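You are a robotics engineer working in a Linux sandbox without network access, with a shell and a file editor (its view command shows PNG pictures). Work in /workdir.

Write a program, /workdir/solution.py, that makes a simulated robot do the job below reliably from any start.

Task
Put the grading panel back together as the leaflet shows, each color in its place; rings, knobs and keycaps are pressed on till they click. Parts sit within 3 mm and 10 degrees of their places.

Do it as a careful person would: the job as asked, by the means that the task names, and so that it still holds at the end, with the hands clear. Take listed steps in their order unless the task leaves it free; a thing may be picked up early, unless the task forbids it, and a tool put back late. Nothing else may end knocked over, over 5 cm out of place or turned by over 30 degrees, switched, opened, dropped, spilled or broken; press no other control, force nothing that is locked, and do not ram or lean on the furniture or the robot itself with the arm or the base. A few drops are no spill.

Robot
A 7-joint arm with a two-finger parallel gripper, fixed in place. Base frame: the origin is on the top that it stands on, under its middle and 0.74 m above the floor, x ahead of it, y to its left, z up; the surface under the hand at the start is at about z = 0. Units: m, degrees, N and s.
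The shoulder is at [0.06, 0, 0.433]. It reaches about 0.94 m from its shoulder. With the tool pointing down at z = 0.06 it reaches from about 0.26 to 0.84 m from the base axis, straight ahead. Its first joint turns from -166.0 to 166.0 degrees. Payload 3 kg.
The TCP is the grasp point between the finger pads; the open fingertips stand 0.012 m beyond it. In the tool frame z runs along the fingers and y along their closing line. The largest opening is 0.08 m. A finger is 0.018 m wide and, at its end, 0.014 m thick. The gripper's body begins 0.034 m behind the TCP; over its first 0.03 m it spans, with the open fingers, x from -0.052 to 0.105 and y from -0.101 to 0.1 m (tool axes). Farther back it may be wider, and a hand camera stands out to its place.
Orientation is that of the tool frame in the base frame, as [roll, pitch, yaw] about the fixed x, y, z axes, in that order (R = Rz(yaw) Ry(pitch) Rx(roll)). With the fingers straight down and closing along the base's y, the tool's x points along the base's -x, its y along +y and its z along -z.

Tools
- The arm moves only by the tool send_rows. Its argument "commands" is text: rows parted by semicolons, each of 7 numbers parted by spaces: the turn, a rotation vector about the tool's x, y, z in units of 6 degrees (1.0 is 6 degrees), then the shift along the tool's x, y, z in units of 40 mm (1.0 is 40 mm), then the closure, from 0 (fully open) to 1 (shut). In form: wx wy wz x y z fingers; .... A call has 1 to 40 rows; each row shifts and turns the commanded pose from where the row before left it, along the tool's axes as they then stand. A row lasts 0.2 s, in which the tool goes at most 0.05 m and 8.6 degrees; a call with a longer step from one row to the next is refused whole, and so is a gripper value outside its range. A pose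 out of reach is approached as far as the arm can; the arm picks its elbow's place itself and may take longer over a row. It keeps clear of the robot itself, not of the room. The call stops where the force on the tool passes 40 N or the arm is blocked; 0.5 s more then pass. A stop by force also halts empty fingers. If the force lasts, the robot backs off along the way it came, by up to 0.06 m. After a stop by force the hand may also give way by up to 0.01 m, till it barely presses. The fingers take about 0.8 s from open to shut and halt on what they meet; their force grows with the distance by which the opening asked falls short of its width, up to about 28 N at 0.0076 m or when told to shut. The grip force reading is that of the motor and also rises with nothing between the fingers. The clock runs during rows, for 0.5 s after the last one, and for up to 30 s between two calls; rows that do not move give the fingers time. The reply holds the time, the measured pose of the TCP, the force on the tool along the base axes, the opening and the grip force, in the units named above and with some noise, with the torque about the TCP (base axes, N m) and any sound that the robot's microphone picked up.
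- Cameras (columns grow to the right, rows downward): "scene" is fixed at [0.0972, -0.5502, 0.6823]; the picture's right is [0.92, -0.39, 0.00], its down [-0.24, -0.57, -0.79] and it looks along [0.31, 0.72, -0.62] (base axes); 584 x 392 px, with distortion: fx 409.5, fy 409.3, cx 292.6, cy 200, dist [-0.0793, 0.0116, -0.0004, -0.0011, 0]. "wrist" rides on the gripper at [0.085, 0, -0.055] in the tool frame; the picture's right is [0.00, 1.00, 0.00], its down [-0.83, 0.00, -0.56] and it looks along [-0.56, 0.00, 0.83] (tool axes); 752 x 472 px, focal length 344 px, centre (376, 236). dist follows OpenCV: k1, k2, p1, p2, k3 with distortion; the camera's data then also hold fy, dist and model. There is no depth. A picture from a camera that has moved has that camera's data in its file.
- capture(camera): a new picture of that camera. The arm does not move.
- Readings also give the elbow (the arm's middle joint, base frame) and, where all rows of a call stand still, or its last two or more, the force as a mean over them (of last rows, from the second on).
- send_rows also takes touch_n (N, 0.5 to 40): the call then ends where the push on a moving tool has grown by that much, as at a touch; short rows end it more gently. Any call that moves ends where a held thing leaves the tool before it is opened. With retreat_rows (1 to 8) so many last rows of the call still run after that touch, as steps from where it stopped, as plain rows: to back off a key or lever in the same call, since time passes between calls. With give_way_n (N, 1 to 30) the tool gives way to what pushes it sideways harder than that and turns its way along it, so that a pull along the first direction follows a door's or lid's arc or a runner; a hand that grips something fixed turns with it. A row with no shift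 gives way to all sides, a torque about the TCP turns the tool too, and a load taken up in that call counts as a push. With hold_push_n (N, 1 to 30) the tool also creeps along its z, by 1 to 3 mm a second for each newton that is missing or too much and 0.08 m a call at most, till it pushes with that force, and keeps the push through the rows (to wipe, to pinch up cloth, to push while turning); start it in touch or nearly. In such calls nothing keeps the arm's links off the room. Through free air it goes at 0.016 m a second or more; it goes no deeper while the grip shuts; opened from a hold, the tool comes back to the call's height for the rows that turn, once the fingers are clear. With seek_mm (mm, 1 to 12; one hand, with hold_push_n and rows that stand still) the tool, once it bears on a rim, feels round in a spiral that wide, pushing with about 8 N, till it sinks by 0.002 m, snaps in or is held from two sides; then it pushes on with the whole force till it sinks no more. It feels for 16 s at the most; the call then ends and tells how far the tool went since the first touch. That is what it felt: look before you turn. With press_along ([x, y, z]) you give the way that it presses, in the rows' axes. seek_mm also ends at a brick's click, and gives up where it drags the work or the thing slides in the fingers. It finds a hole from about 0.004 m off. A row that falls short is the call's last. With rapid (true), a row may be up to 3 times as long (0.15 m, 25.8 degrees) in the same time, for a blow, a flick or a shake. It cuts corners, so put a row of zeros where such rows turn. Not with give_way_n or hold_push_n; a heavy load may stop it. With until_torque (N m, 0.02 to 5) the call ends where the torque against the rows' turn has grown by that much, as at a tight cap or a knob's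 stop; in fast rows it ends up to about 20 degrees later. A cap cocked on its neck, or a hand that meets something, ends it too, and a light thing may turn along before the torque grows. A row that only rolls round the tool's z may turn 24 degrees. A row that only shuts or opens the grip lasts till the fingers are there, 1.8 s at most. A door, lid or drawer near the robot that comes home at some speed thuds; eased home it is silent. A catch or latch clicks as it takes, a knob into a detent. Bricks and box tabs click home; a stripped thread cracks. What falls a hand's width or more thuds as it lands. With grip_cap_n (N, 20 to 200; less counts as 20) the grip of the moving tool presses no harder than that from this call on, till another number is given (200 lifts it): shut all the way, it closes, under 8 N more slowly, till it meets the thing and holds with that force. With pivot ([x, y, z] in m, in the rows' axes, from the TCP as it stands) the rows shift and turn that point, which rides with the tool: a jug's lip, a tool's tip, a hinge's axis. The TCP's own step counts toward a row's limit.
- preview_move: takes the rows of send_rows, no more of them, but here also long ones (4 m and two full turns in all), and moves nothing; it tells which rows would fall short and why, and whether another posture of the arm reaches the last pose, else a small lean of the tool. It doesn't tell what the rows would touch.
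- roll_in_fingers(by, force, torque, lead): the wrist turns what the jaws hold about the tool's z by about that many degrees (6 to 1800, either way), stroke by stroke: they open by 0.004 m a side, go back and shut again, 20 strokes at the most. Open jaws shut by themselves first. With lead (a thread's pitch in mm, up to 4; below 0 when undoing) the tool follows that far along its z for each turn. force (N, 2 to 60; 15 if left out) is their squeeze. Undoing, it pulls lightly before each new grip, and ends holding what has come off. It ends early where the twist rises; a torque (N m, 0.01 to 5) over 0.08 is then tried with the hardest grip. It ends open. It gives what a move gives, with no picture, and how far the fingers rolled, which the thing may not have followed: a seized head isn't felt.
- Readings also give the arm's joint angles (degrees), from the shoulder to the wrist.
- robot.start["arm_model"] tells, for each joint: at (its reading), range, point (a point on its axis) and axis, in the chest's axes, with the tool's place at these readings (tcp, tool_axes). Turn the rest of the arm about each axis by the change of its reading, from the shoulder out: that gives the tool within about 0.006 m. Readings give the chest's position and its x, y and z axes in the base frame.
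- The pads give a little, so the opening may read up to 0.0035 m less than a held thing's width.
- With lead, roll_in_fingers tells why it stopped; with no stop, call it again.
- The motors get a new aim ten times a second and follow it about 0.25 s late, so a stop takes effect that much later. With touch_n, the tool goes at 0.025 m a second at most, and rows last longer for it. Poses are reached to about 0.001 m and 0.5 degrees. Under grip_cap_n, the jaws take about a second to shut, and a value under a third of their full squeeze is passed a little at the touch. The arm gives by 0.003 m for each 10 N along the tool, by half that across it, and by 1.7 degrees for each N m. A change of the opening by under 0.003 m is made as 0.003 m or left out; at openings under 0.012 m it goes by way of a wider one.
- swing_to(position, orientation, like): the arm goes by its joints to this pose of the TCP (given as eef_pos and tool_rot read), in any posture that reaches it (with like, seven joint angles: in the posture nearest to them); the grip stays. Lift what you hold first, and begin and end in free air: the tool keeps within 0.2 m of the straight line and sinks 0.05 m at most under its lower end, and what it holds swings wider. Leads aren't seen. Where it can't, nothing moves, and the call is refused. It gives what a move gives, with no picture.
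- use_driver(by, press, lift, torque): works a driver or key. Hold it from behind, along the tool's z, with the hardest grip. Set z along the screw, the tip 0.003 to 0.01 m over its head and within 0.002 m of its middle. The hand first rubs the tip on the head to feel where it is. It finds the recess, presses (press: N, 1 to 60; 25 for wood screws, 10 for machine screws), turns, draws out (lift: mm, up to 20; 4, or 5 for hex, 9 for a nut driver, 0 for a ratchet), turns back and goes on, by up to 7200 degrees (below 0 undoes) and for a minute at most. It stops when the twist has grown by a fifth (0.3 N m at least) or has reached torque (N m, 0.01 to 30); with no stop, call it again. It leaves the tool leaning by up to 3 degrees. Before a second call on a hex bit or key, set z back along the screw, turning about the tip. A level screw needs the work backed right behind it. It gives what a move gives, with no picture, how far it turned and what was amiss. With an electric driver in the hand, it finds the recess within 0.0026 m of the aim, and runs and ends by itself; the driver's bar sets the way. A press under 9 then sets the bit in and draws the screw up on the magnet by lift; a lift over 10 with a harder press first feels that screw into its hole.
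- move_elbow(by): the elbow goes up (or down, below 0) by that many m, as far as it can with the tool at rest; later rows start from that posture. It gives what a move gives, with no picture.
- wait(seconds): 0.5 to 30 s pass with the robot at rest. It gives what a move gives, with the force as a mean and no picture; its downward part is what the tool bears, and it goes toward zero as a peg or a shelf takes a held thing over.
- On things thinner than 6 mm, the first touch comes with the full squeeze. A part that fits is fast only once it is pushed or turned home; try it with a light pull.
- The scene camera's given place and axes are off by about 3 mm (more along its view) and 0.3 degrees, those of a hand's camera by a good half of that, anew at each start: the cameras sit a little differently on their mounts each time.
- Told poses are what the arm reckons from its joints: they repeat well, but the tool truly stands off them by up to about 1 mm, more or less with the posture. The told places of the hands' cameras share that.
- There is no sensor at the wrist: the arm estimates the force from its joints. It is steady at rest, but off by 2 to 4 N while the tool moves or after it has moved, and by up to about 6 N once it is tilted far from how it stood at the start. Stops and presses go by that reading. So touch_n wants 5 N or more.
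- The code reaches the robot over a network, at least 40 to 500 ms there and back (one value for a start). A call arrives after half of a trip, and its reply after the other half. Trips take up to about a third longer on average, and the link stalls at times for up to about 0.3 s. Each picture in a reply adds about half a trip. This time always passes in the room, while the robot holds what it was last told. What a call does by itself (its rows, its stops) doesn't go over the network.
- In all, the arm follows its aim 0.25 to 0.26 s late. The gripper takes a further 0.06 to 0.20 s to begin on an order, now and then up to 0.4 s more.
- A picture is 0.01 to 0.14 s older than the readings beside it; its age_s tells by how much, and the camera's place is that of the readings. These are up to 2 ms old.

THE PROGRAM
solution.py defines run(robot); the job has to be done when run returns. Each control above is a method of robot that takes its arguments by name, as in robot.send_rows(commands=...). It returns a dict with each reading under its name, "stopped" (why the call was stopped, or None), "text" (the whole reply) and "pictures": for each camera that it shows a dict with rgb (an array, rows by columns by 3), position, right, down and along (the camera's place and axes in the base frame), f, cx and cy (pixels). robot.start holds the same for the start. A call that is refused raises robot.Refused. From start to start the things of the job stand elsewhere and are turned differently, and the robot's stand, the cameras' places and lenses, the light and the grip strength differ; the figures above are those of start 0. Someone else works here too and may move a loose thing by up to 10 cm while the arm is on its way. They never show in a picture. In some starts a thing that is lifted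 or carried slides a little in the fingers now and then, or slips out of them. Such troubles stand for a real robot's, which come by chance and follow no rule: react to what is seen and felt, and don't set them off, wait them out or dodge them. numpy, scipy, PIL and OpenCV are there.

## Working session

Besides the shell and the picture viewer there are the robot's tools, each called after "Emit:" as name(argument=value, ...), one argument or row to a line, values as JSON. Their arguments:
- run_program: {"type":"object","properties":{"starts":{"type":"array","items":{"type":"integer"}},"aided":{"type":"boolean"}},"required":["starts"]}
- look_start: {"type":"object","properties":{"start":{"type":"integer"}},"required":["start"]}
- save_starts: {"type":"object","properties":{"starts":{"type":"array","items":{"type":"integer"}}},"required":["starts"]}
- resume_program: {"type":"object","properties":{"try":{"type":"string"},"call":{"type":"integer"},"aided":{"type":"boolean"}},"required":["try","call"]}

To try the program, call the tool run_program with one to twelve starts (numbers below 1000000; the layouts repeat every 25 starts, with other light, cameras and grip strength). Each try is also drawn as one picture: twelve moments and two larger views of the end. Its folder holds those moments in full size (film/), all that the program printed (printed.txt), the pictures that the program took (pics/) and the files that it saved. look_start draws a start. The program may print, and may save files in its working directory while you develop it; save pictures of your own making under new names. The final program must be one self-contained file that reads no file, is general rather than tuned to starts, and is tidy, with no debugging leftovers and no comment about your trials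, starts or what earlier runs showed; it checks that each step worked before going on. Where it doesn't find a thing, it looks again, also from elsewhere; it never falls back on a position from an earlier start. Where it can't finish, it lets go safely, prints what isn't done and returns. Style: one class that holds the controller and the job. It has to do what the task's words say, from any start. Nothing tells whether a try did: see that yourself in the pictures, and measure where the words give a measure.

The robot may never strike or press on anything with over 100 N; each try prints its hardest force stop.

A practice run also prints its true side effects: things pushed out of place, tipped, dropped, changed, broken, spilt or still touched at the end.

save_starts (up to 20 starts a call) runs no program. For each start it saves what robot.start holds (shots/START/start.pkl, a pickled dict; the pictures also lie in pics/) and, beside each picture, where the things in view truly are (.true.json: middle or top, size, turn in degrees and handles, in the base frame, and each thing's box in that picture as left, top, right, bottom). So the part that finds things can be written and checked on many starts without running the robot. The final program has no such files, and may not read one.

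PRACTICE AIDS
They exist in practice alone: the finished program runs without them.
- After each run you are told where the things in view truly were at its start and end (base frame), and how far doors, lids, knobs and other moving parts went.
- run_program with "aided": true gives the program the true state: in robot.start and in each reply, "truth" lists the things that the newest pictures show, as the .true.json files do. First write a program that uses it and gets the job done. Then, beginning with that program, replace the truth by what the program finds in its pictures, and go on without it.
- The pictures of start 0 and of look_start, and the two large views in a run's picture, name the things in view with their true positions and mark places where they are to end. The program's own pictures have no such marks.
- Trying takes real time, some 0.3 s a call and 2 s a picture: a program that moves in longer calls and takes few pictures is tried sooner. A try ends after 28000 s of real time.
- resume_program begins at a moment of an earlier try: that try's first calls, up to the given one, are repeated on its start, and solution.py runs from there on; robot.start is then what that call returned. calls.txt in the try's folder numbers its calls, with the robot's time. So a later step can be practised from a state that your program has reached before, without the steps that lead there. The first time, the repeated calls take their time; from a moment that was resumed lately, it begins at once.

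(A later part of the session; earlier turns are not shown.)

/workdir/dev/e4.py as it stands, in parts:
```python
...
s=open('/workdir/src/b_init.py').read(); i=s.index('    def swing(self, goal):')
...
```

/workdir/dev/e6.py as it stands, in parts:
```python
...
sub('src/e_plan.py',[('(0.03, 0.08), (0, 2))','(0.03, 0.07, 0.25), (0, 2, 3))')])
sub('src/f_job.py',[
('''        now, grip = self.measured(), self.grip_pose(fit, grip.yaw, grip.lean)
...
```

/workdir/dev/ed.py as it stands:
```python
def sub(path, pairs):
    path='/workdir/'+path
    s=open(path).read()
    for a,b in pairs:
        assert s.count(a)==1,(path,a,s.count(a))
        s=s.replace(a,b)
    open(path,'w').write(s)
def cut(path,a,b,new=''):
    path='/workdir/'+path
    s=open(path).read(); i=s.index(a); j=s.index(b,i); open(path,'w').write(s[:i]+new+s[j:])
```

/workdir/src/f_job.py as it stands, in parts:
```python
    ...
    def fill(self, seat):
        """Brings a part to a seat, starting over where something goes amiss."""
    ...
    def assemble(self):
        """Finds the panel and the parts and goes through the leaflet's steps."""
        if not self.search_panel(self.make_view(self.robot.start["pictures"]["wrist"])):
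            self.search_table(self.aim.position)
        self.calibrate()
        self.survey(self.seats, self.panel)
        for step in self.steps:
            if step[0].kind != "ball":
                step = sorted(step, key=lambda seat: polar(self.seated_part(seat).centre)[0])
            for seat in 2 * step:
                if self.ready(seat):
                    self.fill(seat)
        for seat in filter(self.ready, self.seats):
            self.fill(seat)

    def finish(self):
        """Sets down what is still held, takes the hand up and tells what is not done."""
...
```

View /workdir/runs/019_start218/film.png

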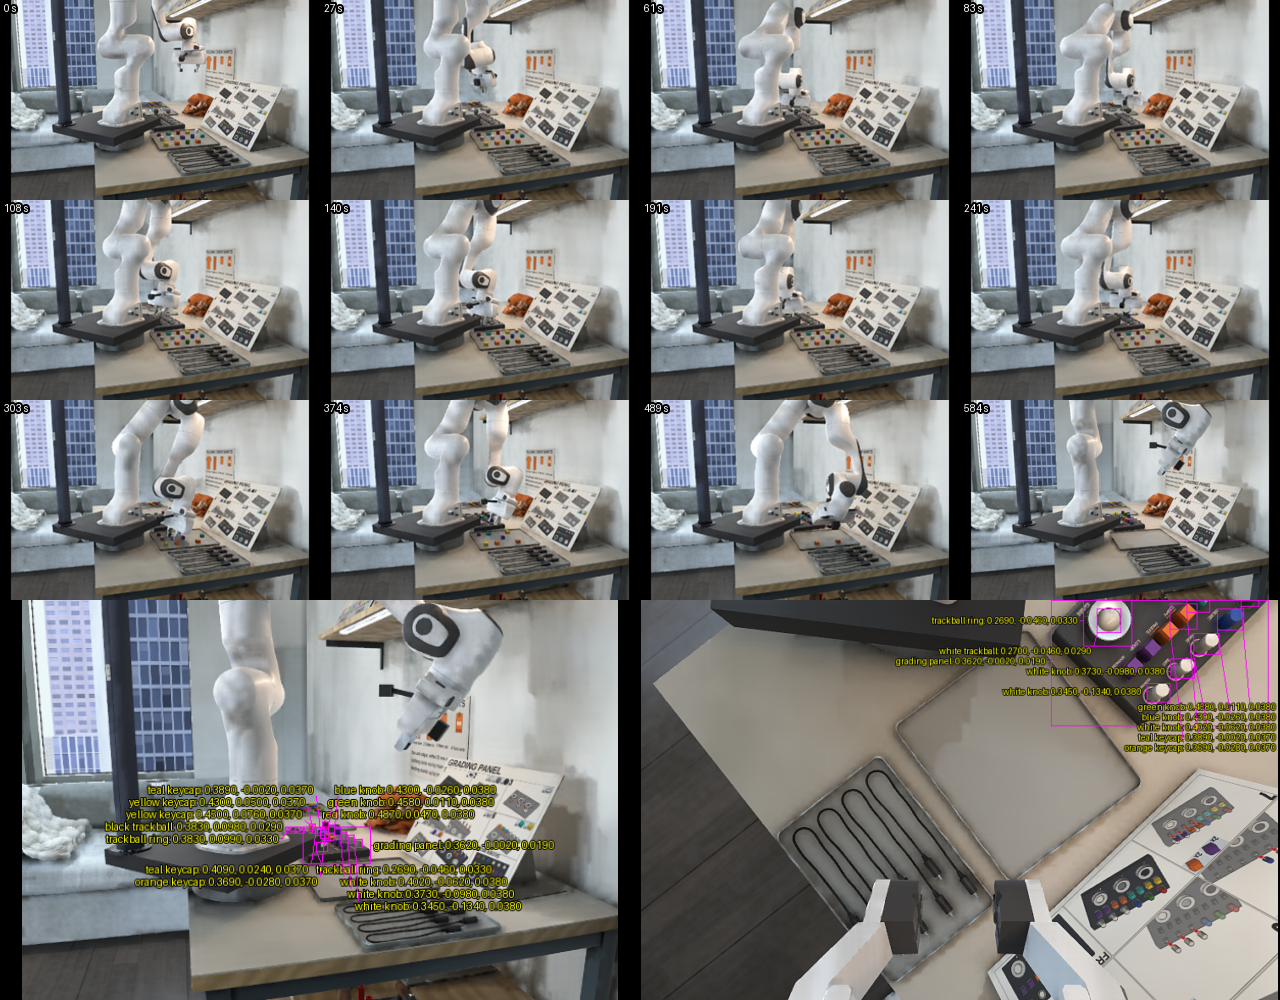

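```bash
cd /workdir; cat > dev/ends.py <<'E'
import cv2,glob,sys,os,numpy as np
A=[];B=[]
for d in sorted(glob.glob('/workdir/runs/%s_*'%sys.argv[1])):
    im=cv2.imread(d+'/film.png')[600:,640:].copy(); cv2.putText(im,d[-8:],(3,390),0,.6,(0,255,255),2); A.append(im)
    f=sorted(glob.glob(d+'/pics/*_wrist.png'),key=lambda f:int(os.path.basename(f).split('_')[0]))[-1]
    im=cv2.resize(cv2.imread(f),(640,400),interpolation=cv2.INTER_AREA); cv2.putText(im,d[-8:],(3,20),0,.6,(0,255,255),2); B.append(im)
for L,n in((A,'a'),(B,'b')):
    L+=[0*L[0]]*(-len(L)%3)
    cv2.imwrite('/workdir/dev/%s.jpg'%n,np.vstack([np.hstack(L[i:i+3]) for i in range(0,len(L),3)]))
E
python3 dev/ends.py 019
```

```text
(no output)
```

View /workdir/dev/a.jpg

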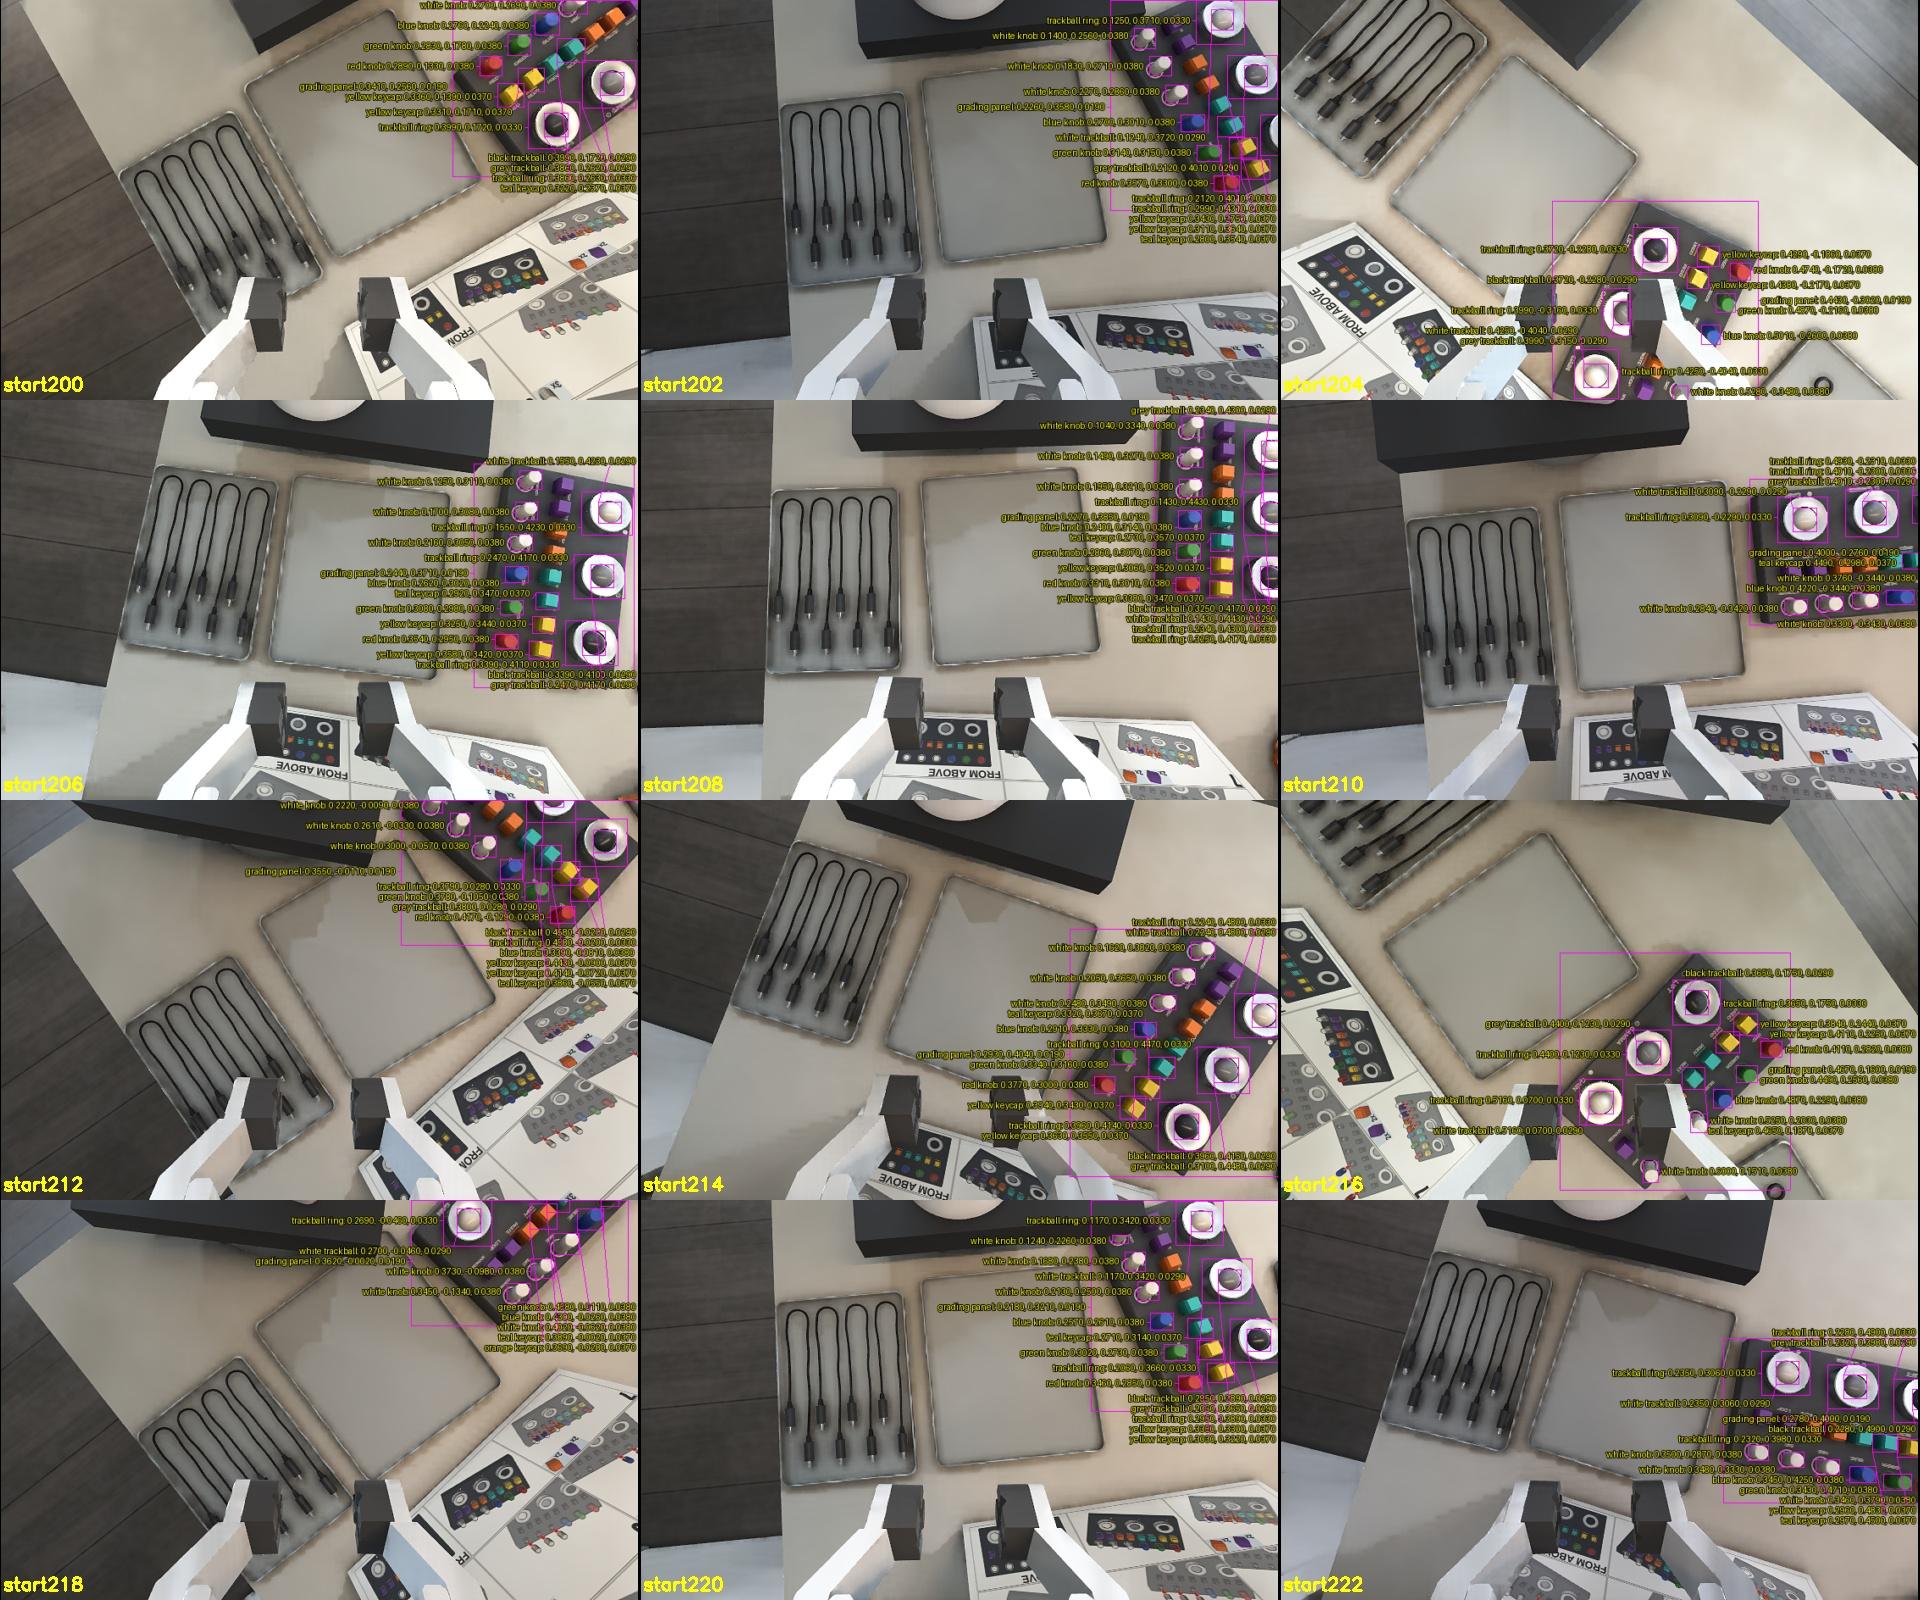

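View /workdir/dev/b.jpg

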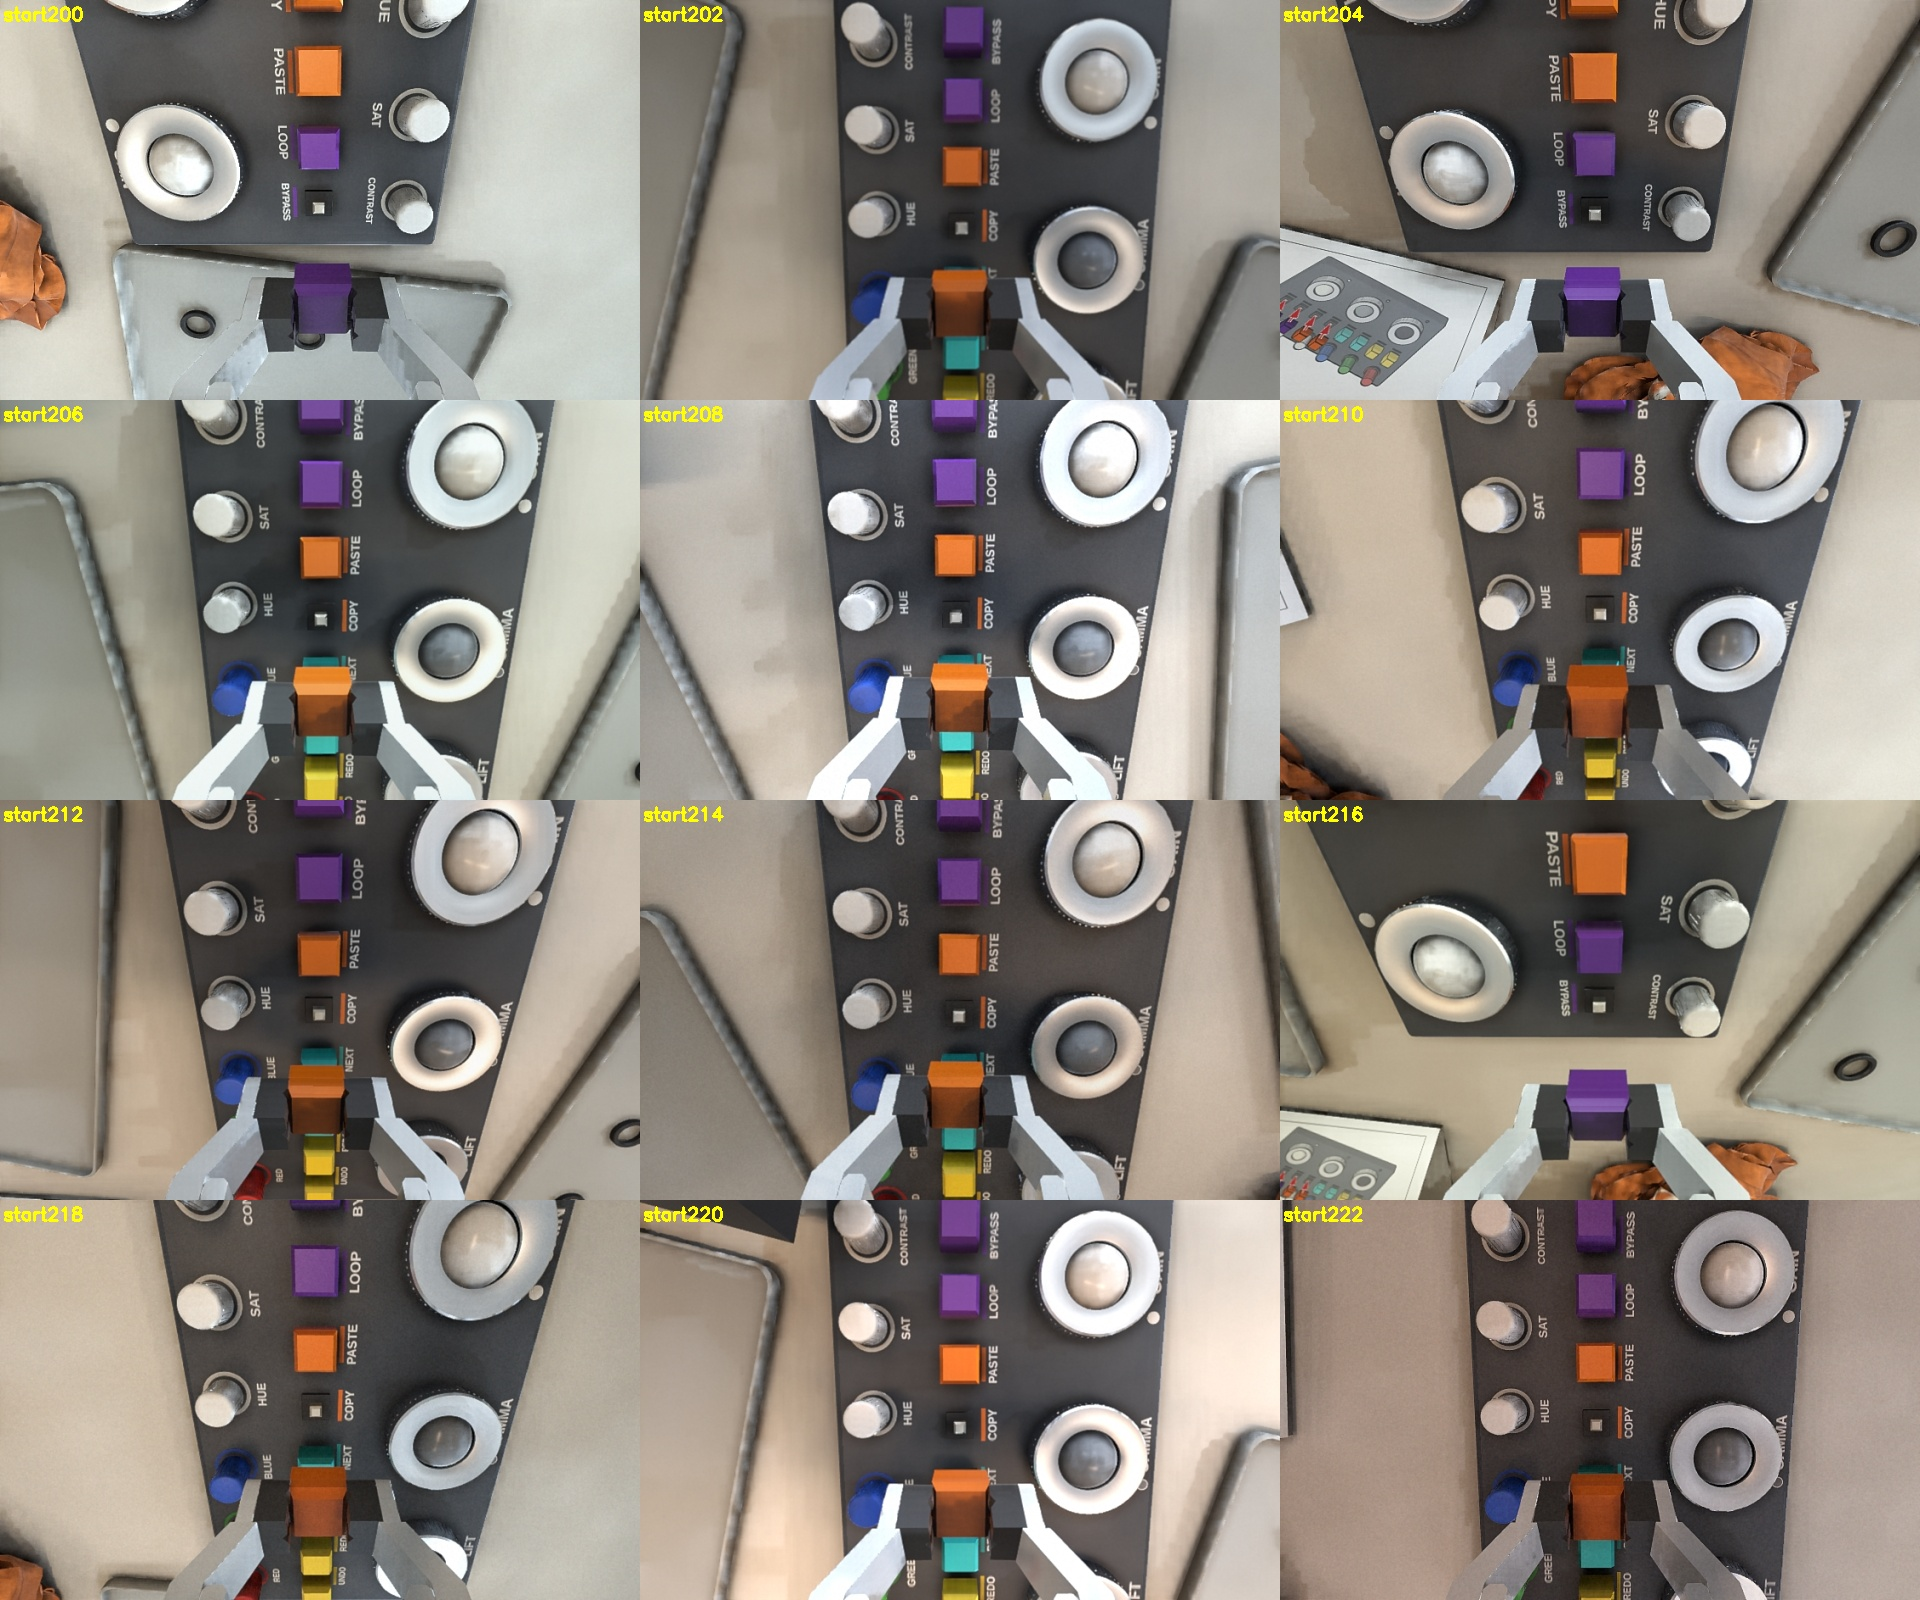

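```bash
cd /workdir/dev; python3 - <<'E'
from ed import *
sub('src/f_job.py',[("""        for seat in filter(self.ready, self.seats):
            self.fill(seat)
""","""        for seat in filter(self.ready, self.seats):
            self.fill(seat)
        self.last_place = self.panel[:3]
""")])
E
cd ..; python3 dev/build.py
```

```text
1325 lines
```

Emit:
run_program(
  starts=[301,303,305,307,309,311,313,315,317,319,321,323],
  aided=false,
)

```text
start 301: the program ran to its end; ended at 711 s after 395 calls; force stops 0; side effects: none; picture: runs/020_start301/film.png
truly, at the start (base frame, m): grading panel middle [0.284, 0.163, 0.019], turned -90.0 degrees; black trackball middle [0.295, 0.39, 0.022], turned 90.0 degrees; grey trackball middle [0.38, 0.39, 0.022], turned 90.0 degrees; white trackball middle [0.21, 0.39, 0.022], turned 90.0 degrees; trackball ring middle [0.002, 0.416, 0.007], turned -95.0 degrees; trackball ring middle [0.295, 0.49, 0.011], turned 90.0 degrees; trackball ring middle [0.38, 0.49, 0.011], turned 90.0 degrees; red knob middle [0.285, -0.08, 0.014], turned 91.0 degrees; green knob middle [0.288, -0.22, 0.014], turned 91.0 degrees; blue knob middle [0.337, -0.149, 0.014], turned 91.0 degrees; white knob middle [0.187, -0.152, 0.014], turned 91.0 degrees; white knob middle [0.237, -0.151, 0.014], turned 91.0 degrees; white knob middle [0.385, -0.078, 0.014], turned 91.0 degrees; yellow keycap middle [0.188, -0.222, 0.012], turned -98.0 degrees; yellow keycap middle [0.335, -0.079, 0.012], turned -89.0 degrees; teal keycap middle [0.235, -0.081, 0.012], turned -80.0 degrees
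truly, at the end (base frame, m): grading panel middle [0.285, 0.162, 0.019], turned -90.0 degrees; black trackball middle [0.238, 0.253, 0.029], turned 91.0 degrees; grey trackball middle [0.239, 0.162, 0.029], turned 91.0 degrees; white trackball middle [0.239, 0.07, 0.029], turned 38.0 degrees; trackball ring middle [0.239, 0.069, 0.033], turned 179.0 degrees; trackball ring middle [0.239, 0.161, 0.033], turned 89.0 degrees; trackball ring middle [0.239, 0.253, 0.033], turned 89.0 degrees; red knob middle [0.353, 0.277, 0.038], turned 151.0 degrees; green knob middle [0.353, 0.231, 0.038], turned -179.0 degrees; blue knob middle [0.353, 0.185, 0.038], turned 149.0 degrees; white knob middle [0.353, 0.139, 0.038], turned -95.0 degrees; white knob middle [0.353, 0.093, 0.038], turned -179.0 degrees; white knob middle [0.354, 0.047, 0.038], turned 121.0 degrees; yellow keycap middle [0.306, 0.277, 0.037], turned 0.0 degrees; yellow keycap middle [0.306, 0.244, 0.037], turned 0.0 degrees; teal keycap middle [0.306, 0.211, 0.037], turned 0.0 degrees

start 303: the program ran to its end; ended at 613 s after 415 calls; force stops 0; side effects: none; picture: runs/020_start303/film.png
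truly, at the start (base frame, m): grading panel middle [0.42, -0.052, 0.019], turned 47.0 degrees; black trackball middle [0.555, 0.138, 0.022], turned 45.0 degrees; grey trackball middle [0.615, 0.078, 0.022], turned 45.0 degrees; white trackball middle [0.495, 0.198, 0.022], turned 45.0 degrees; trackball ring middle [0.602, 0.293, 0.011], turned -124.0 degrees; trackball ring middle [0.626, 0.208, 0.011], turned 45.0 degrees; trackball ring middle [0.686, 0.148, 0.011], turned 45.0 degrees; red knob middle [0.24, -0.182, 0.014], turned 47.0 degrees; green knob middle [0.145, -0.285, 0.014], turned 47.0 degrees; blue knob middle [0.229, -0.267, 0.014], turned 47.0 degrees; white knob middle [0.119, -0.166, 0.014], turned 47.0 degrees; white knob middle [0.155, -0.2, 0.014], turned 47.0 degrees; white knob middle [0.313, -0.25, 0.014], turned 47.0 degrees; yellow keycap middle [0.071, -0.217, 0.012], turned -142.0 degrees; yellow keycap middle [0.276, -0.216, 0.012], turned -133.0 degrees; teal keycap middle [0.203, -0.148, 0.012], turned -124.0 degrees
truly, at the end (base frame, m): grading panel middle [0.419, -0.05, 0.019], turned 47.0 degrees; black trackball middle [0.389, -0.148, 0.029], turned -2.0 degrees; grey trackball middle [0.452, -0.082, 0.029], turned 18.0 degrees; white trackball middle [0.515, -0.015, 0.029], turned 13.0 degrees; trackball ring middle [0.452, -0.082, 0.033], turned -171.0 degrees; trackball ring middle [0.389, -0.148, 0.033], turned 30.0 degrees; trackball ring middle [0.515, -0.015, 0.033], turned 30.0 degrees; red knob middle [0.29, -0.087, 0.038], turned 78.0 degrees; green knob middle [0.322, -0.053, 0.038], turned 122.0 degrees; blue knob middle [0.353, -0.02, 0.038], turned 109.0 degrees; white knob middle [0.448, 0.08, 0.038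], turned 137.0 degrees; white knob middle [0.417, 0.047, 0.038], turned 96.0 degrees; white knob middle [0.385, 0.014, 0.038], turned 93.0 degrees; yellow keycap middle [0.347, -0.095, 0.037], turned -44.0 degrees; yellow keycap middle [0.324, -0.119, 0.037], turned -43.0 degrees; teal keycap middle [0.392, -0.047, 0.037], turned 137.0 degrees
silver ring: the part slipped out of the fingers

start 305: the program ran to its end; ended at 675 s after 408 calls; force stops 0; side effects: none; picture: runs/020_start305/film.png
truly, at the start (base frame, m): grading panel middle [0.242, 0.397, 0.019], turned -92.0 degrees; black trackball middle [0.285, 0.638, 0.022], turned 89.0 degrees; grey trackball middle [0.37, 0.637, 0.022], turned 89.0 degrees; white trackball middle [0.2, 0.64, 0.022], turned 89.0 degrees; trackball ring middle [0.2, 0.763, 0.011], turned 74.0 degrees; trackball ring middle [0.287, 0.738, 0.011], turned 89.0 degrees; trackball ring middle [0.372, 0.737, 0.011], turned 89.0 degrees; red knob middle [0.295, 0.175, 0.014], turned 90.0 degrees; green knob middle [0.295, 0.035, 0.014], turned 90.0 degrees; blue knob middle [0.345, 0.105, 0.014], turned 90.0 degrees; white knob middle [0.195, 0.105, 0.014], turned 90.0 degrees; white knob middle [0.245, 0.105, 0.014], turned 90.0 degrees; white knob middle [0.395, 0.175, 0.014], turned 90.0 degrees; yellow keycap middle [0.195, 0.035, 0.012], turned -99.0 degrees; yellow keycap middle [0.345, 0.175, 0.012], turned -90.0 degrees; teal keycap middle [0.245, 0.175, 0.012], turned -81.0 degrees
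truly, at the end (base frame, m): grading panel middle [0.241, 0.396, 0.019], turned -92.0 degrees; black trackball middle [0.198, 0.489, 0.029], turned 91.0 degrees; grey trackball middle [0.195, 0.397, 0.029], turned 104.0 degrees; white trackball middle [0.193, 0.305, 0.029], turned 104.0 degrees; trackball ring middle [0.195, 0.397, 0.033], turned -77.0 degrees; trackball ring middle [0.192, 0.305, 0.033], turned 179.0 degrees; trackball ring middle [0.198, 0.489, 0.033], turned -62.0 degrees; red knob middle [0.312, 0.509, 0.038], turned 121.0 degrees; green knob middle [0.311, 0.463, 0.038], turned 135.0 degrees; blue knob middle [0.31, 0.417, 0.038], turned 129.0 degrees; white knob middle [0.308, 0.371, 0.038], turned 135.0 degrees; white knob middle [0.307, 0.325, 0.038], turned 121.0 degrees; white knob middle [0.306, 0.279, 0.038], turned 106.0 degrees; yellow keycap middle [0.266, 0.51, 0.037], turned -92.0 degrees; yellow keycap middle [0.265, 0.477, 0.037], turned -2.0 degrees; teal keycap middle [0.264, 0.444, 0.037], turned 178.0 degrees

start 307: the program ran to its end; ended at 591 s after 384 calls; force stops 0; side effects: none; picture: runs/020_start307/film.png
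truly, at the start (base frame, m): grading panel middle [0.509, 0.072, 0.019], turned -42.0 degrees; black trackball middle [0.688, 0.277, 0.022], turned 50.0 degrees; grey trackball middle [0.753, 0.222, 0.022], turned 50.0 degrees; white trackball middle [0.624, 0.332, 0.022], turned 50.0 degrees; trackball ring middle [0.654, 0.5, 0.007], turned 101.0 degrees; trackball ring middle [0.753, 0.353, 0.011], turned 50.0 degrees; trackball ring middle [0.818, 0.298, 0.011], turned 50.0 degrees; red knob middle [0.373, -0.045, 0.014], turned 48.0 degrees; green knob middle [0.28, -0.149, 0.014], turned 48.0 degrees; blue knob middle [0.364, -0.13, 0.014], turned 48.0 degrees; white knob middle [0.252, -0.031, 0.014], turned 48.0 degrees; white knob middle [0.29, -0.064, 0.014], turned 48.0 degrees; white knob middle [0.448, -0.112, 0.014], turned 48.0 degrees; yellow keycap middle [0.206, -0.083, 0.012], turned -141.0 degrees; yellow keycap middle [0.411, -0.078, 0.012], turned -132.0 degrees; teal keycap middle [0.336, -0.012, 0.012], turned -123.0 degrees
truly, at the end (base frame, m): grading panel middle [0.509, 0.072, 0.019], turned -42.0 degrees; black trackball middle [0.409, 0.099, 0.029], turned 40.0 degrees; grey trackball middle [0.478, 0.038, 0.029], turned 31.0 degrees; white trackball middle [0.547, -0.024, 0.029], turned 20.0 degrees; trackball ring middle [0.409, 0.099, 0.033], turned 178.0 degrees; trackball ring middle [0.478, 0.038, 0.033], turned -104.0 degrees; trackball ring middle [0.547, -0.023, 0.033], turned -134.0 degrees; red knob middle [0.468, 0.199, 0.038], turned 93.0 degrees; green knob middle [0.502, 0.169, 0.038], turned 79.0 degrees; blue knob middle [0.537, 0.138, 0.038], turned 79.0 degrees; white knob middle [0.64, 0.046, 0.038],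 turned 63.0 degrees; white knob middle [0.605, 0.077, 0.038], turned 63.0 degrees; white knob middle [0.571, 0.108, 0.038], turned 64.0 degrees; yellow keycap middle [0.461, 0.143, 0.037], turned 48.0 degrees; yellow keycap middle [0.436, 0.165, 0.037], turned -131.0 degrees; teal keycap middle [0.51, 0.099, 0.037], turned -132.0 degrees

start 309: the program ran to its end; ended at 631 s after 423 calls; force stops 0; side effects: none; picture: runs/020_start309/film.png
truly, at the start (base frame, m): grading panel middle [0.22, 0.344, 0.019], turned 153.0 degrees; black trackball middle [0.295, 0.59, 0.022], turned 90.0 degrees; grey trackball middle [0.38, 0.59, 0.022], turned 90.0 degrees; white trackball middle [0.21, 0.59, 0.022], turned 90.0 degrees; trackball ring middle [0.295, 0.69, 0.011], turned 90.0 degrees; trackball ring middle [0.38, 0.69, 0.011], turned 90.0 degrees; red knob middle [0.287, 0.116, 0.014], turned 89.0 degrees; green knob middle [0.284, -0.024, 0.014], turned 89.0 degrees; blue knob middle [0.336, 0.045, 0.014], turned 89.0 degrees; white knob middle [0.186, 0.048, 0.014], turned 89.0 degrees; white knob middle [0.236, 0.047, 0.014], turned 89.0 degrees; white knob middle [0.387, 0.114, 0.014], turned 89.0 degrees; yellow keycap middle [0.184, -0.022, 0.012], turned -100.0 degrees; yellow keycap middle [0.337, 0.115, 0.012], turned -91.0 degrees; teal keycap middle [0.237, 0.117, 0.012], turned -82.0 degrees; teal keycap middle [0.386, 0.044, 0.012], turned -100.0 degrees
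truly, at the end (base frame, m): grading panel middle [0.218, 0.343, 0.019], turned 153.0 degrees; black trackball middle [0.322, 0.343, 0.029], turned 73.0 degrees; grey trackball middle [0.24, 0.384, 0.029], turned 90.0 degrees; white trackball middle [0.158, 0.425, 0.029], turned 84.0 degrees; trackball ring middle [0.239, 0.384, 0.033], turned 134.0 degrees; trackball ring middle [0.321, 0.342, 0.033], turned 120.0 degrees; trackball ring middle [0.157, 0.425, 0.033], turned 135.0 degrees; red knob middle [0.29, 0.23, 0.038], turned 74.0 degrees; green knob middle [0.249, 0.251, 0.038], turned 103.0 degrees; blue knob middle [0.208, 0.272, 0.038], turned 149.0 degrees; white knob middle [0.085, 0.334, 0.038], turned 119.0 degrees; white knob middle [0.126, 0.313, 0.038], turned -167.0 degrees; white knob middle [0.167, 0.292, 0.038], turned 164.0 degrees; yellow keycap middle [0.312, 0.272, 0.037], turned 153.0 degrees; yellow keycap middle [0.282, 0.287, 0.037], turned -117.0 degrees; teal keycap middle [0.253, 0.302, 0.037], turned 63.0 degrees

start 311: the program ran to its end; ended at 620 s after 432 calls; force stops 0; side effects: none; picture: runs/020_start311/film.png
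truly, at the start (base frame, m): grading panel middle [0.265, 0.354, 0.019], turned 178.0 degrees; black trackball middle [0.26, 0.579, 0.022], turned 84.0 degrees; grey trackball middle [0.345, 0.57, 0.022], turned 84.0 degrees; white trackball middle [0.175, 0.587, 0.022], turned 84.0 degrees; trackball ring middle [0.27, 0.678, 0.011], turned 84.0 degrees; trackball ring middle [0.354, 0.67, 0.011], turned 84.0 degrees; red knob middle [0.286, 0.115, 0.014], turned 90.0 degrees; green knob middle [0.288, -0.025, 0.014], turned 90.0 degrees; blue knob middle [0.337, 0.046, 0.014], turned 90.0 degrees; white knob middle [0.187, 0.045, 0.014], turned 90.0 degrees; white knob middle [0.237, 0.045, 0.014], turned 90.0 degrees; white knob middle [0.386, 0.116, 0.014], turned 90.0 degrees; yellow keycap middle [0.188, -0.025, 0.012], turned -99.0 degrees; yellow keycap middle [0.336, 0.116, 0.012], turned -90.0 degrees; teal keycap middle [0.236, 0.115, 0.012], turned -81.0 degrees; teal keycap middle [0.387, 0.046, 0.012], turned -99.0 degrees
truly, at the end (base frame, m): grading panel middle [0.264, 0.353, 0.019], turned 178.0 degrees; black trackball middle [0.358, 0.396, 0.029], turned 73.0 degrees; grey trackball middle [0.267, 0.4, 0.029], turned 85.0 degrees; white trackball middle [0.174, 0.404, 0.029], turned 85.0 degrees; trackball ring middle [0.266, 0.399, 0.033], turned 126.0 degrees; trackball ring middle [0.174, 0.403, 0.033], turned 121.0 degrees; trackball ring middle [0.358, 0.396, 0.033], turned 83.0 degrees; red knob middle [0.376, 0.281, 0.038], turned 106.0 degrees; green knob middle [0.331, 0.283, 0.038], turned 135.0 degrees; blue knob middle [0.285, 0.284, 0.038], turned 120.0 degrees; white knob middle [0.239, 0.286, 0.038], turned 109.0 degrees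; white knob middle [0.193, 0.288, 0.038], turned 120.0 degrees; white knob middle [0.147, 0.29, 0.038], turned -75.0 degrees; yellow keycap middle [0.379, 0.328, 0.037], turned -3.0 degrees; yellow keycap middle [0.346, 0.329, 0.037], turned -92.0 degrees; teal keycap middle [0.313, 0.33, 0.037], turned 88.0 degrees
white knob: the hand met something on its way to the part

start 313: the program ran to its end; ended at 527 s after 380 calls; force stops 0; side effects: none; picture: runs/020_start313/film.png
truly, at the start (base frame, m): grading panel middle [0.378, -0.321, 0.019], turned 76.0 degrees; black trackball middle [0.593, -0.298, 0.022], turned -3.0 degrees; grey trackball middle [0.589, -0.383, 0.022], turned -3.0 degrees; white trackball middle [0.597, -0.213, 0.022], turned -3.0 degrees; trackball ring middle [0.719, -0.015, 0.007], turned 75.0 degrees; trackball ring middle [0.693, -0.303, 0.011], turned -3.0 degrees; trackball ring middle [0.689, -0.388, 0.011], turned -3.0 degrees; red knob middle [0.175, -0.295, 0.014], turned 0.0 degrees; green knob middle [0.035, -0.295, 0.014], turned 0.0 degrees; blue knob middle [0.105, -0.345, 0.014], turned 0.0 degrees; white knob middle [0.105, -0.195, 0.014], turned 0.0 degrees; white knob middle [0.105, -0.245, 0.014], turned 0.0 degrees; white knob middle [0.175, -0.395, 0.014], turned 0.0 degrees; yellow keycap middle [0.035, -0.195, 0.012], turned 171.0 degrees; yellow keycap middle [0.175, -0.345, 0.012], turned 180.0 degrees; teal keycap middle [0.175, -0.245, 0.012], turned -171.0 degrees
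truly, at the end (base frame, m): grading panel middle [0.378, -0.32, 0.019], turned 76.0 degrees; black trackball middle [0.401, -0.421, 0.029], turned -19.0 degrees; grey trackball middle [0.423, -0.331, 0.029], turned -16.0 degrees; white trackball middle [0.444, -0.242, 0.029], turned -18.0 degrees; trackball ring middle [0.445, -0.242, 0.033], turned 45.0 degrees; trackball ring middle [0.423, -0.331, 0.033], turned -1.0 degrees; trackball ring middle [0.401, -0.421, 0.033], turned -18.0 degrees; red knob middle [0.284, -0.416, 0.038], turned 16.0 degrees; green knob middle [0.295, -0.371, 0.038], turned 29.0 degrees; blue knob middle [0.306, -0.326, 0.038], turned 30.0 degrees; white knob middle [0.317, -0.282, 0.038], turned -15.0 degrees; white knob middle [0.328, -0.237, 0.038], turned 15.0 degrees; white knob middle [0.339, -0.192, 0.038], turned 45.0 degrees; yellow keycap middle [0.33, -0.427, 0.037], turned 166.0 degrees; yellow keycap middle [0.338, -0.395, 0.037], turned 166.0 degrees; teal keycap middle [0.346, -0.363, 0.037], turned 166.0 degrees

start 315: the program ran to its end; ended at 594 s after 413 calls; force stops 0; side effects: none; picture: runs/020_start315/film.png
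truly, at the start (base frame, m): grading panel middle [0.262, 0.348, 0.019], turned 160.0 degrees; black trackball middle [0.263, 0.563, 0.022], turned 90.0 degrees; grey trackball middle [0.348, 0.563, 0.022], turned 90.0 degrees; white trackball middle [0.178, 0.562, 0.022], turned 90.0 degrees; trackball ring middle [0.177, 0.662, 0.011], turned 90.0 degrees; trackball ring middle [0.262, 0.663, 0.011], turned 90.0 degrees; trackball ring middle [0.347, 0.663, 0.011], turned 90.0 degrees; red knob middle [0.295, 0.125, 0.014], turned 90.0 degrees; green knob middle [0.295, -0.015, 0.014], turned 90.0 degrees; blue knob middle [0.345, 0.055, 0.014], turned 90.0 degrees; white knob middle [0.195, 0.055, 0.014], turned 90.0 degrees; white knob middle [0.245, 0.055, 0.014], turned 90.0 degrees; white knob middle [0.395, 0.125, 0.014], turned 90.0 degrees; yellow keycap middle [0.195, -0.015, 0.012], turned -99.0 degrees; yellow keycap middle [0.345, 0.125, 0.012], turned -90.0 degrees; teal keycap middle [0.245, 0.125, 0.012], turned -81.0 degrees
truly, at the end (base frame, m): grading panel middle [0.261, 0.347, 0.019], turned 160.0 degrees; black trackball middle [0.364, 0.359, 0.029], turned 60.0 degrees; grey trackball middle [0.277, 0.391, 0.029], turned 90.0 degrees; white trackball middle [0.191, 0.422, 0.029], turned 90.0 degrees; trackball ring middle [0.191, 0.422, 0.033], turned 120.0 degrees; trackball ring middle [0.277, 0.391, 0.033], turned 90.0 degrees; trackball ring middle [0.363, 0.359, 0.033], turned 75.0 degrees; red knob middle [0.346, 0.244, 0.038], turned 90.0 degrees; green knob middle [0.303, 0.26, 0.038], turned 120.0 degrees; blue knob middle [0.26, 0.276, 0.038], turned 131.0 degrees; white knob middle [0.216, 0.291, 0.038], turned 44.0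 degrees; white knob middle [0.13, 0.323, 0.038], turned 177.0 degrees; white knob middle [0.173, 0.307, 0.038], turned -180.0 degrees; yellow keycap middle [0.363, 0.288, 0.037], turned -20.0 degrees; yellow keycap middle [0.332, 0.299, 0.037], turned -111.0 degrees; teal keycap middle [0.301, 0.311, 0.037], turned 70.0 degrees

start 317: the program ran to its end; ended at 629 s after 400 calls; force stops 0; side effects: none; picture: runs/020_start317/film.png
truly, at the start (base frame, m): grading panel middle [0.254, 0.41, 0.019], turned 24.0 degrees; black trackball middle [0.302, 0.636, 0.022], turned 88.0 degrees; grey trackball middle [0.387, 0.633, 0.022], turned 88.0 degrees; white trackball middle [0.218, 0.639, 0.022], turned 88.0 degrees; trackball ring middle [0.082, 0.693, 0.007], turned 0.0 degrees; trackball ring middle [0.306, 0.736, 0.011], turned 88.0 degrees; trackball ring middle [0.391, 0.733, 0.011], turned 88.0 degrees; red knob middle [0.278, 0.186, 0.014], turned 91.0 degrees; green knob middle [0.28, 0.046, 0.014], turned 91.0 degrees; blue knob middle [0.329, 0.117, 0.014], turned 91.0 degrees; white knob middle [0.179, 0.115, 0.014], turned 91.0 degrees; white knob middle [0.229, 0.116, 0.014], turned 91.0 degrees; white knob middle [0.378, 0.188, 0.014], turned 91.0 degrees; yellow keycap middle [0.18, 0.045, 0.012], turned -98.0 degrees; yellow keycap middle [0.328, 0.187, 0.012], turned -89.0 degrees; teal keycap middle [0.228, 0.186, 0.012], turned -80.0 degrees
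truly, at the end (base frame, m): grading panel middle [0.254, 0.41, 0.019], turned 24.0 degrees; black trackball middle [0.188, 0.331, 0.029], turned 88.0 degrees; grey trackball middle [0.273, 0.368, 0.029], turned 88.0 degrees; white trackball middle [0.357, 0.405, 0.029], turned 73.0 degrees; trackball ring middle [0.189, 0.331, 0.033], turned -15.0 degrees; trackball ring middle [0.273, 0.368, 0.033], turned -46.0 degrees; trackball ring middle [0.357, 0.406, 0.033], turned -75.0 degrees; red knob middle [0.121, 0.426, 0.038], turned 121.0 degrees; green knob middle [0.163, 0.444, 0.038], turned 152.0 degrees; blue knob middle [0.205, 0.463, 0.038], turned 137.0 degrees; white knob middle [0.332, 0.519, 0.038], turned 151.0 degrees; white knob middle [0.289, 0.5, 0.038], turned 123.0 degrees; white knob middle [0.247, 0.482, 0.038], turned 136.0 degrees; yellow keycap middle [0.17, 0.396, 0.037], turned 24.0 degrees; yellow keycap middle [0.14, 0.383, 0.037], turned -66.0 degrees; teal keycap middle [0.23, 0.423, 0.037], turned 115.0 degrees

start 319: the program ran to its end; ended at 636 s after 429 calls; force stops 0; side effects: none; picture: runs/020_start319/film.png
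truly, at the start (base frame, m): grading panel middle [0.24, 0.315, 0.019], turned 7.0 degrees; black trackball middle [0.292, 0.558, 0.022], turned 78.0 degrees; grey trackball middle [0.375, 0.54, 0.022], turned 78.0 degrees; white trackball middle [0.209, 0.575, 0.022], turned 78.0 degrees; trackball ring middle [0.216, 0.711, 0.011], turned 122.0 degrees; trackball ring middle [0.313, 0.656, 0.011], turned 78.0 degrees; trackball ring middle [0.396, 0.638, 0.011], turned 78.0 degrees; red knob middle [0.293, 0.122, 0.014], turned 87.0 degrees; green knob middle [0.287, -0.017, 0.014], turned 87.0 degrees; blue knob middle [0.34, 0.05, 0.014], turned 87.0 degrees; white knob middle [0.19, 0.057, 0.014], turned 87.0 degrees; white knob middle [0.24, 0.055, 0.014], turned 87.0 degrees; white knob middle [0.393, 0.118, 0.014], turned 87.0 degrees; yellow keycap middle [0.187, -0.013, 0.012], turned -102.0 degrees; yellow keycap middle [0.343, 0.12, 0.012], turned -93.0 degrees; teal keycap middle [0.243, 0.125, 0.012], turned -84.0 degrees
truly, at the end (base frame, m): grading panel middle [0.239, 0.313, 0.019], turned 7.0 degrees; black trackball middle [0.154, 0.256, 0.029], turned 19.0 degrees; grey trackball middle [0.245, 0.268, 0.029], turned 77.0 degrees; white trackball middle [0.337, 0.28, 0.029], turned 50.0 degrees; trackball ring middle [0.336, 0.279, 0.033], turned 89.0 degrees; trackball ring middle [0.154, 0.255, 0.033], turned 121.0 degrees; trackball ring middle [0.245, 0.267, 0.033], turned 100.0 degrees; red knob middle [0.116, 0.365, 0.038], turned 134.0 degrees; green knob middle [0.162, 0.371, 0.038], turned 147.0 degrees; blue knob middle [0.208, 0.377, 0.038], turned 117.0 degrees; white knob middle [0.344, 0.395, 0.038], turned 71.0 degrees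; white knob middle [0.299, 0.389, 0.038], turned 133.0 degrees; white knob middle [0.253, 0.383, 0.038], turned 117.0 degrees; yellow keycap middle [0.155, 0.323, 0.037], turned 7.0 degrees; yellow keycap middle [0.122, 0.319, 0.037], turned 8.0 degrees; teal keycap middle [0.22, 0.332, 0.037], turned -82.0 degrees
yellow keycap: no grip on the part is in reach

start 321: the program ran to its end; ended at 601 s after 406 calls; force stops 0; side effects: none; picture: runs/020_start321/film.png
truly, at the start (base frame, m): grading panel middle [0.311, 0.406, 0.019], turned -10.0 degrees; black trackball middle [0.286, 0.648, 0.022], turned 78.0 degrees; grey trackball middle [0.369, 0.63, 0.022], turned 78.0 degrees; white trackball middle [0.203, 0.666, 0.022], turned 78.0 degrees; trackball ring middle [0.224, 0.764, 0.011], turned 78.0 degrees; trackball ring middle [0.307, 0.746, 0.011], turned 78.0 degrees; trackball ring middle [0.39, 0.727, 0.011], turned 78.0 degrees; red knob middle [0.295, 0.225, 0.014], turned 90.0 degrees; green knob middle [0.295, 0.085, 0.014], turned 90.0 degrees; blue knob middle [0.345, 0.155, 0.014], turned 90.0 degrees; white knob middle [0.195, 0.155, 0.014], turned 90.0 degrees; white knob middle [0.245, 0.155, 0.014], turned 90.0 degrees; white knob middle [0.395, 0.225, 0.014], turned 90.0 degrees; yellow keycap middle [0.195, 0.085, 0.012], turned -99.0 degrees; yellow keycap middle [0.345, 0.225, 0.012], turned -90.0 degrees; teal keycap middle [0.245, 0.225, 0.012], turned -81.0 degrees
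truly, at the end (base frame, m): grading panel middle [0.31, 0.406, 0.019], turned -10.0 degrees; black trackball middle [0.212, 0.377, 0.029], turned 76.0 degrees; grey trackball middle [0.303, 0.361, 0.029], turned 86.0 degrees; white trackball middle [0.393, 0.345, 0.029], turned 46.0 degrees; trackball ring middle [0.212, 0.377, 0.033], turned -58.0 degrees; trackball ring middle [0.302, 0.361, 0.033], turned -73.0 degrees; trackball ring middle [0.393, 0.344, 0.033], turned -105.0 degrees; red knob middle [0.209, 0.493, 0.038], turned 120.0 degrees; green knob middle [0.255, 0.485, 0.038], turned 119.0 degrees; blue knob middle [0.3, 0.477, 0.038], turned 91.0 degrees; white knob middle [0.436, 0.453, 0.038], turned 72.0 degrees; white knob middle [0.39, 0.461, 0.038], turned 91.0 degrees; white knob middle [0.345, 0.469, 0.038], turned 91.0 degrees; yellow keycap middle [0.233, 0.441, 0.037], turned 80.0 degrees; yellow keycap middle [0.201, 0.447, 0.037], turned -100.0 degrees; teal keycap middle [0.298, 0.429, 0.037], turned 80.0 degrees
white knob: the fingers did not close on the part as they should

start 323: the program ran to its end; ended at 648 s after 411 calls; force stops 0; side effects: none; picture: runs/020_start323/film.png
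truly, at the start (base frame, m): grading panel middle [0.227, 0.349, 0.019], turned 154.0 degrees; black trackball middle [0.27, 0.586, 0.022], turned 88.0 degrees; grey trackball middle [0.355, 0.583, 0.022], turned 88.0 degrees; white trackball middle [0.185, 0.589, 0.022], turned 88.0 degrees; trackball ring middle [0.189, 0.689, 0.011], turned 88.0 degrees; trackball ring middle [0.274, 0.686, 0.011], turned 88.0 degrees; trackball ring middle [0.359, 0.683, 0.011], turned 88.0 degrees; red knob middle [0.295, 0.125, 0.014], turned 90.0 degrees; green knob middle [0.295, -0.015, 0.014], turned 90.0 degrees; blue knob middle [0.345, 0.055, 0.014], turned 90.0 degrees; white knob middle [0.195, 0.055, 0.014], turned 90.0 degrees; white knob middle [0.245, 0.055, 0.014], turned 90.0 degrees; white knob middle [0.395, 0.125, 0.014], turned 90.0 degrees; yellow keycap middle [0.195, -0.015, 0.012], turned -99.0 degrees; yellow keycap middle [0.345, 0.125, 0.012], turned -90.0 degrees; teal keycap middle [0.245, 0.125, 0.012], turned -81.0 degrees
truly, at the end (base frame, m): grading panel middle [0.226, 0.349, 0.019], turned 154.0 degrees; black trackball middle [0.329, 0.35, 0.029], turned 59.0 degrees; grey trackball middle [0.246, 0.39, 0.029], turned 88.0 degrees; white trackball middle [0.164, 0.43, 0.029], turned 86.0 degrees; trackball ring middle [0.246, 0.39, 0.033], turned 104.0 degrees; trackball ring middle [0.329, 0.35, 0.033], turned 89.0 degrees; trackball ring middle [0.164, 0.43, 0.033], turned 133.0 degrees; red knob middle [0.3, 0.237, 0.038], turned 79.0 degrees; green knob middle [0.259, 0.257, 0.038], turned 106.0 degrees; blue knob middle [0.218, 0.277, 0.038], turned 150.0 degrees; white knob middle [0.093, 0.337, 0.038], turned 134.0 degrees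; white knob middle [0.135, 0.317, 0.038], turned 166.0 degrees; white knob middle [0.176, 0.297, 0.038], turned 180.0 degrees; yellow keycap middle [0.321, 0.279, 0.037], turned -26.0 degrees; yellow keycap middle [0.292, 0.294, 0.037], turned -115.0 degrees; teal keycap middle [0.262, 0.308, 0.037], turned 64.0 degrees
```

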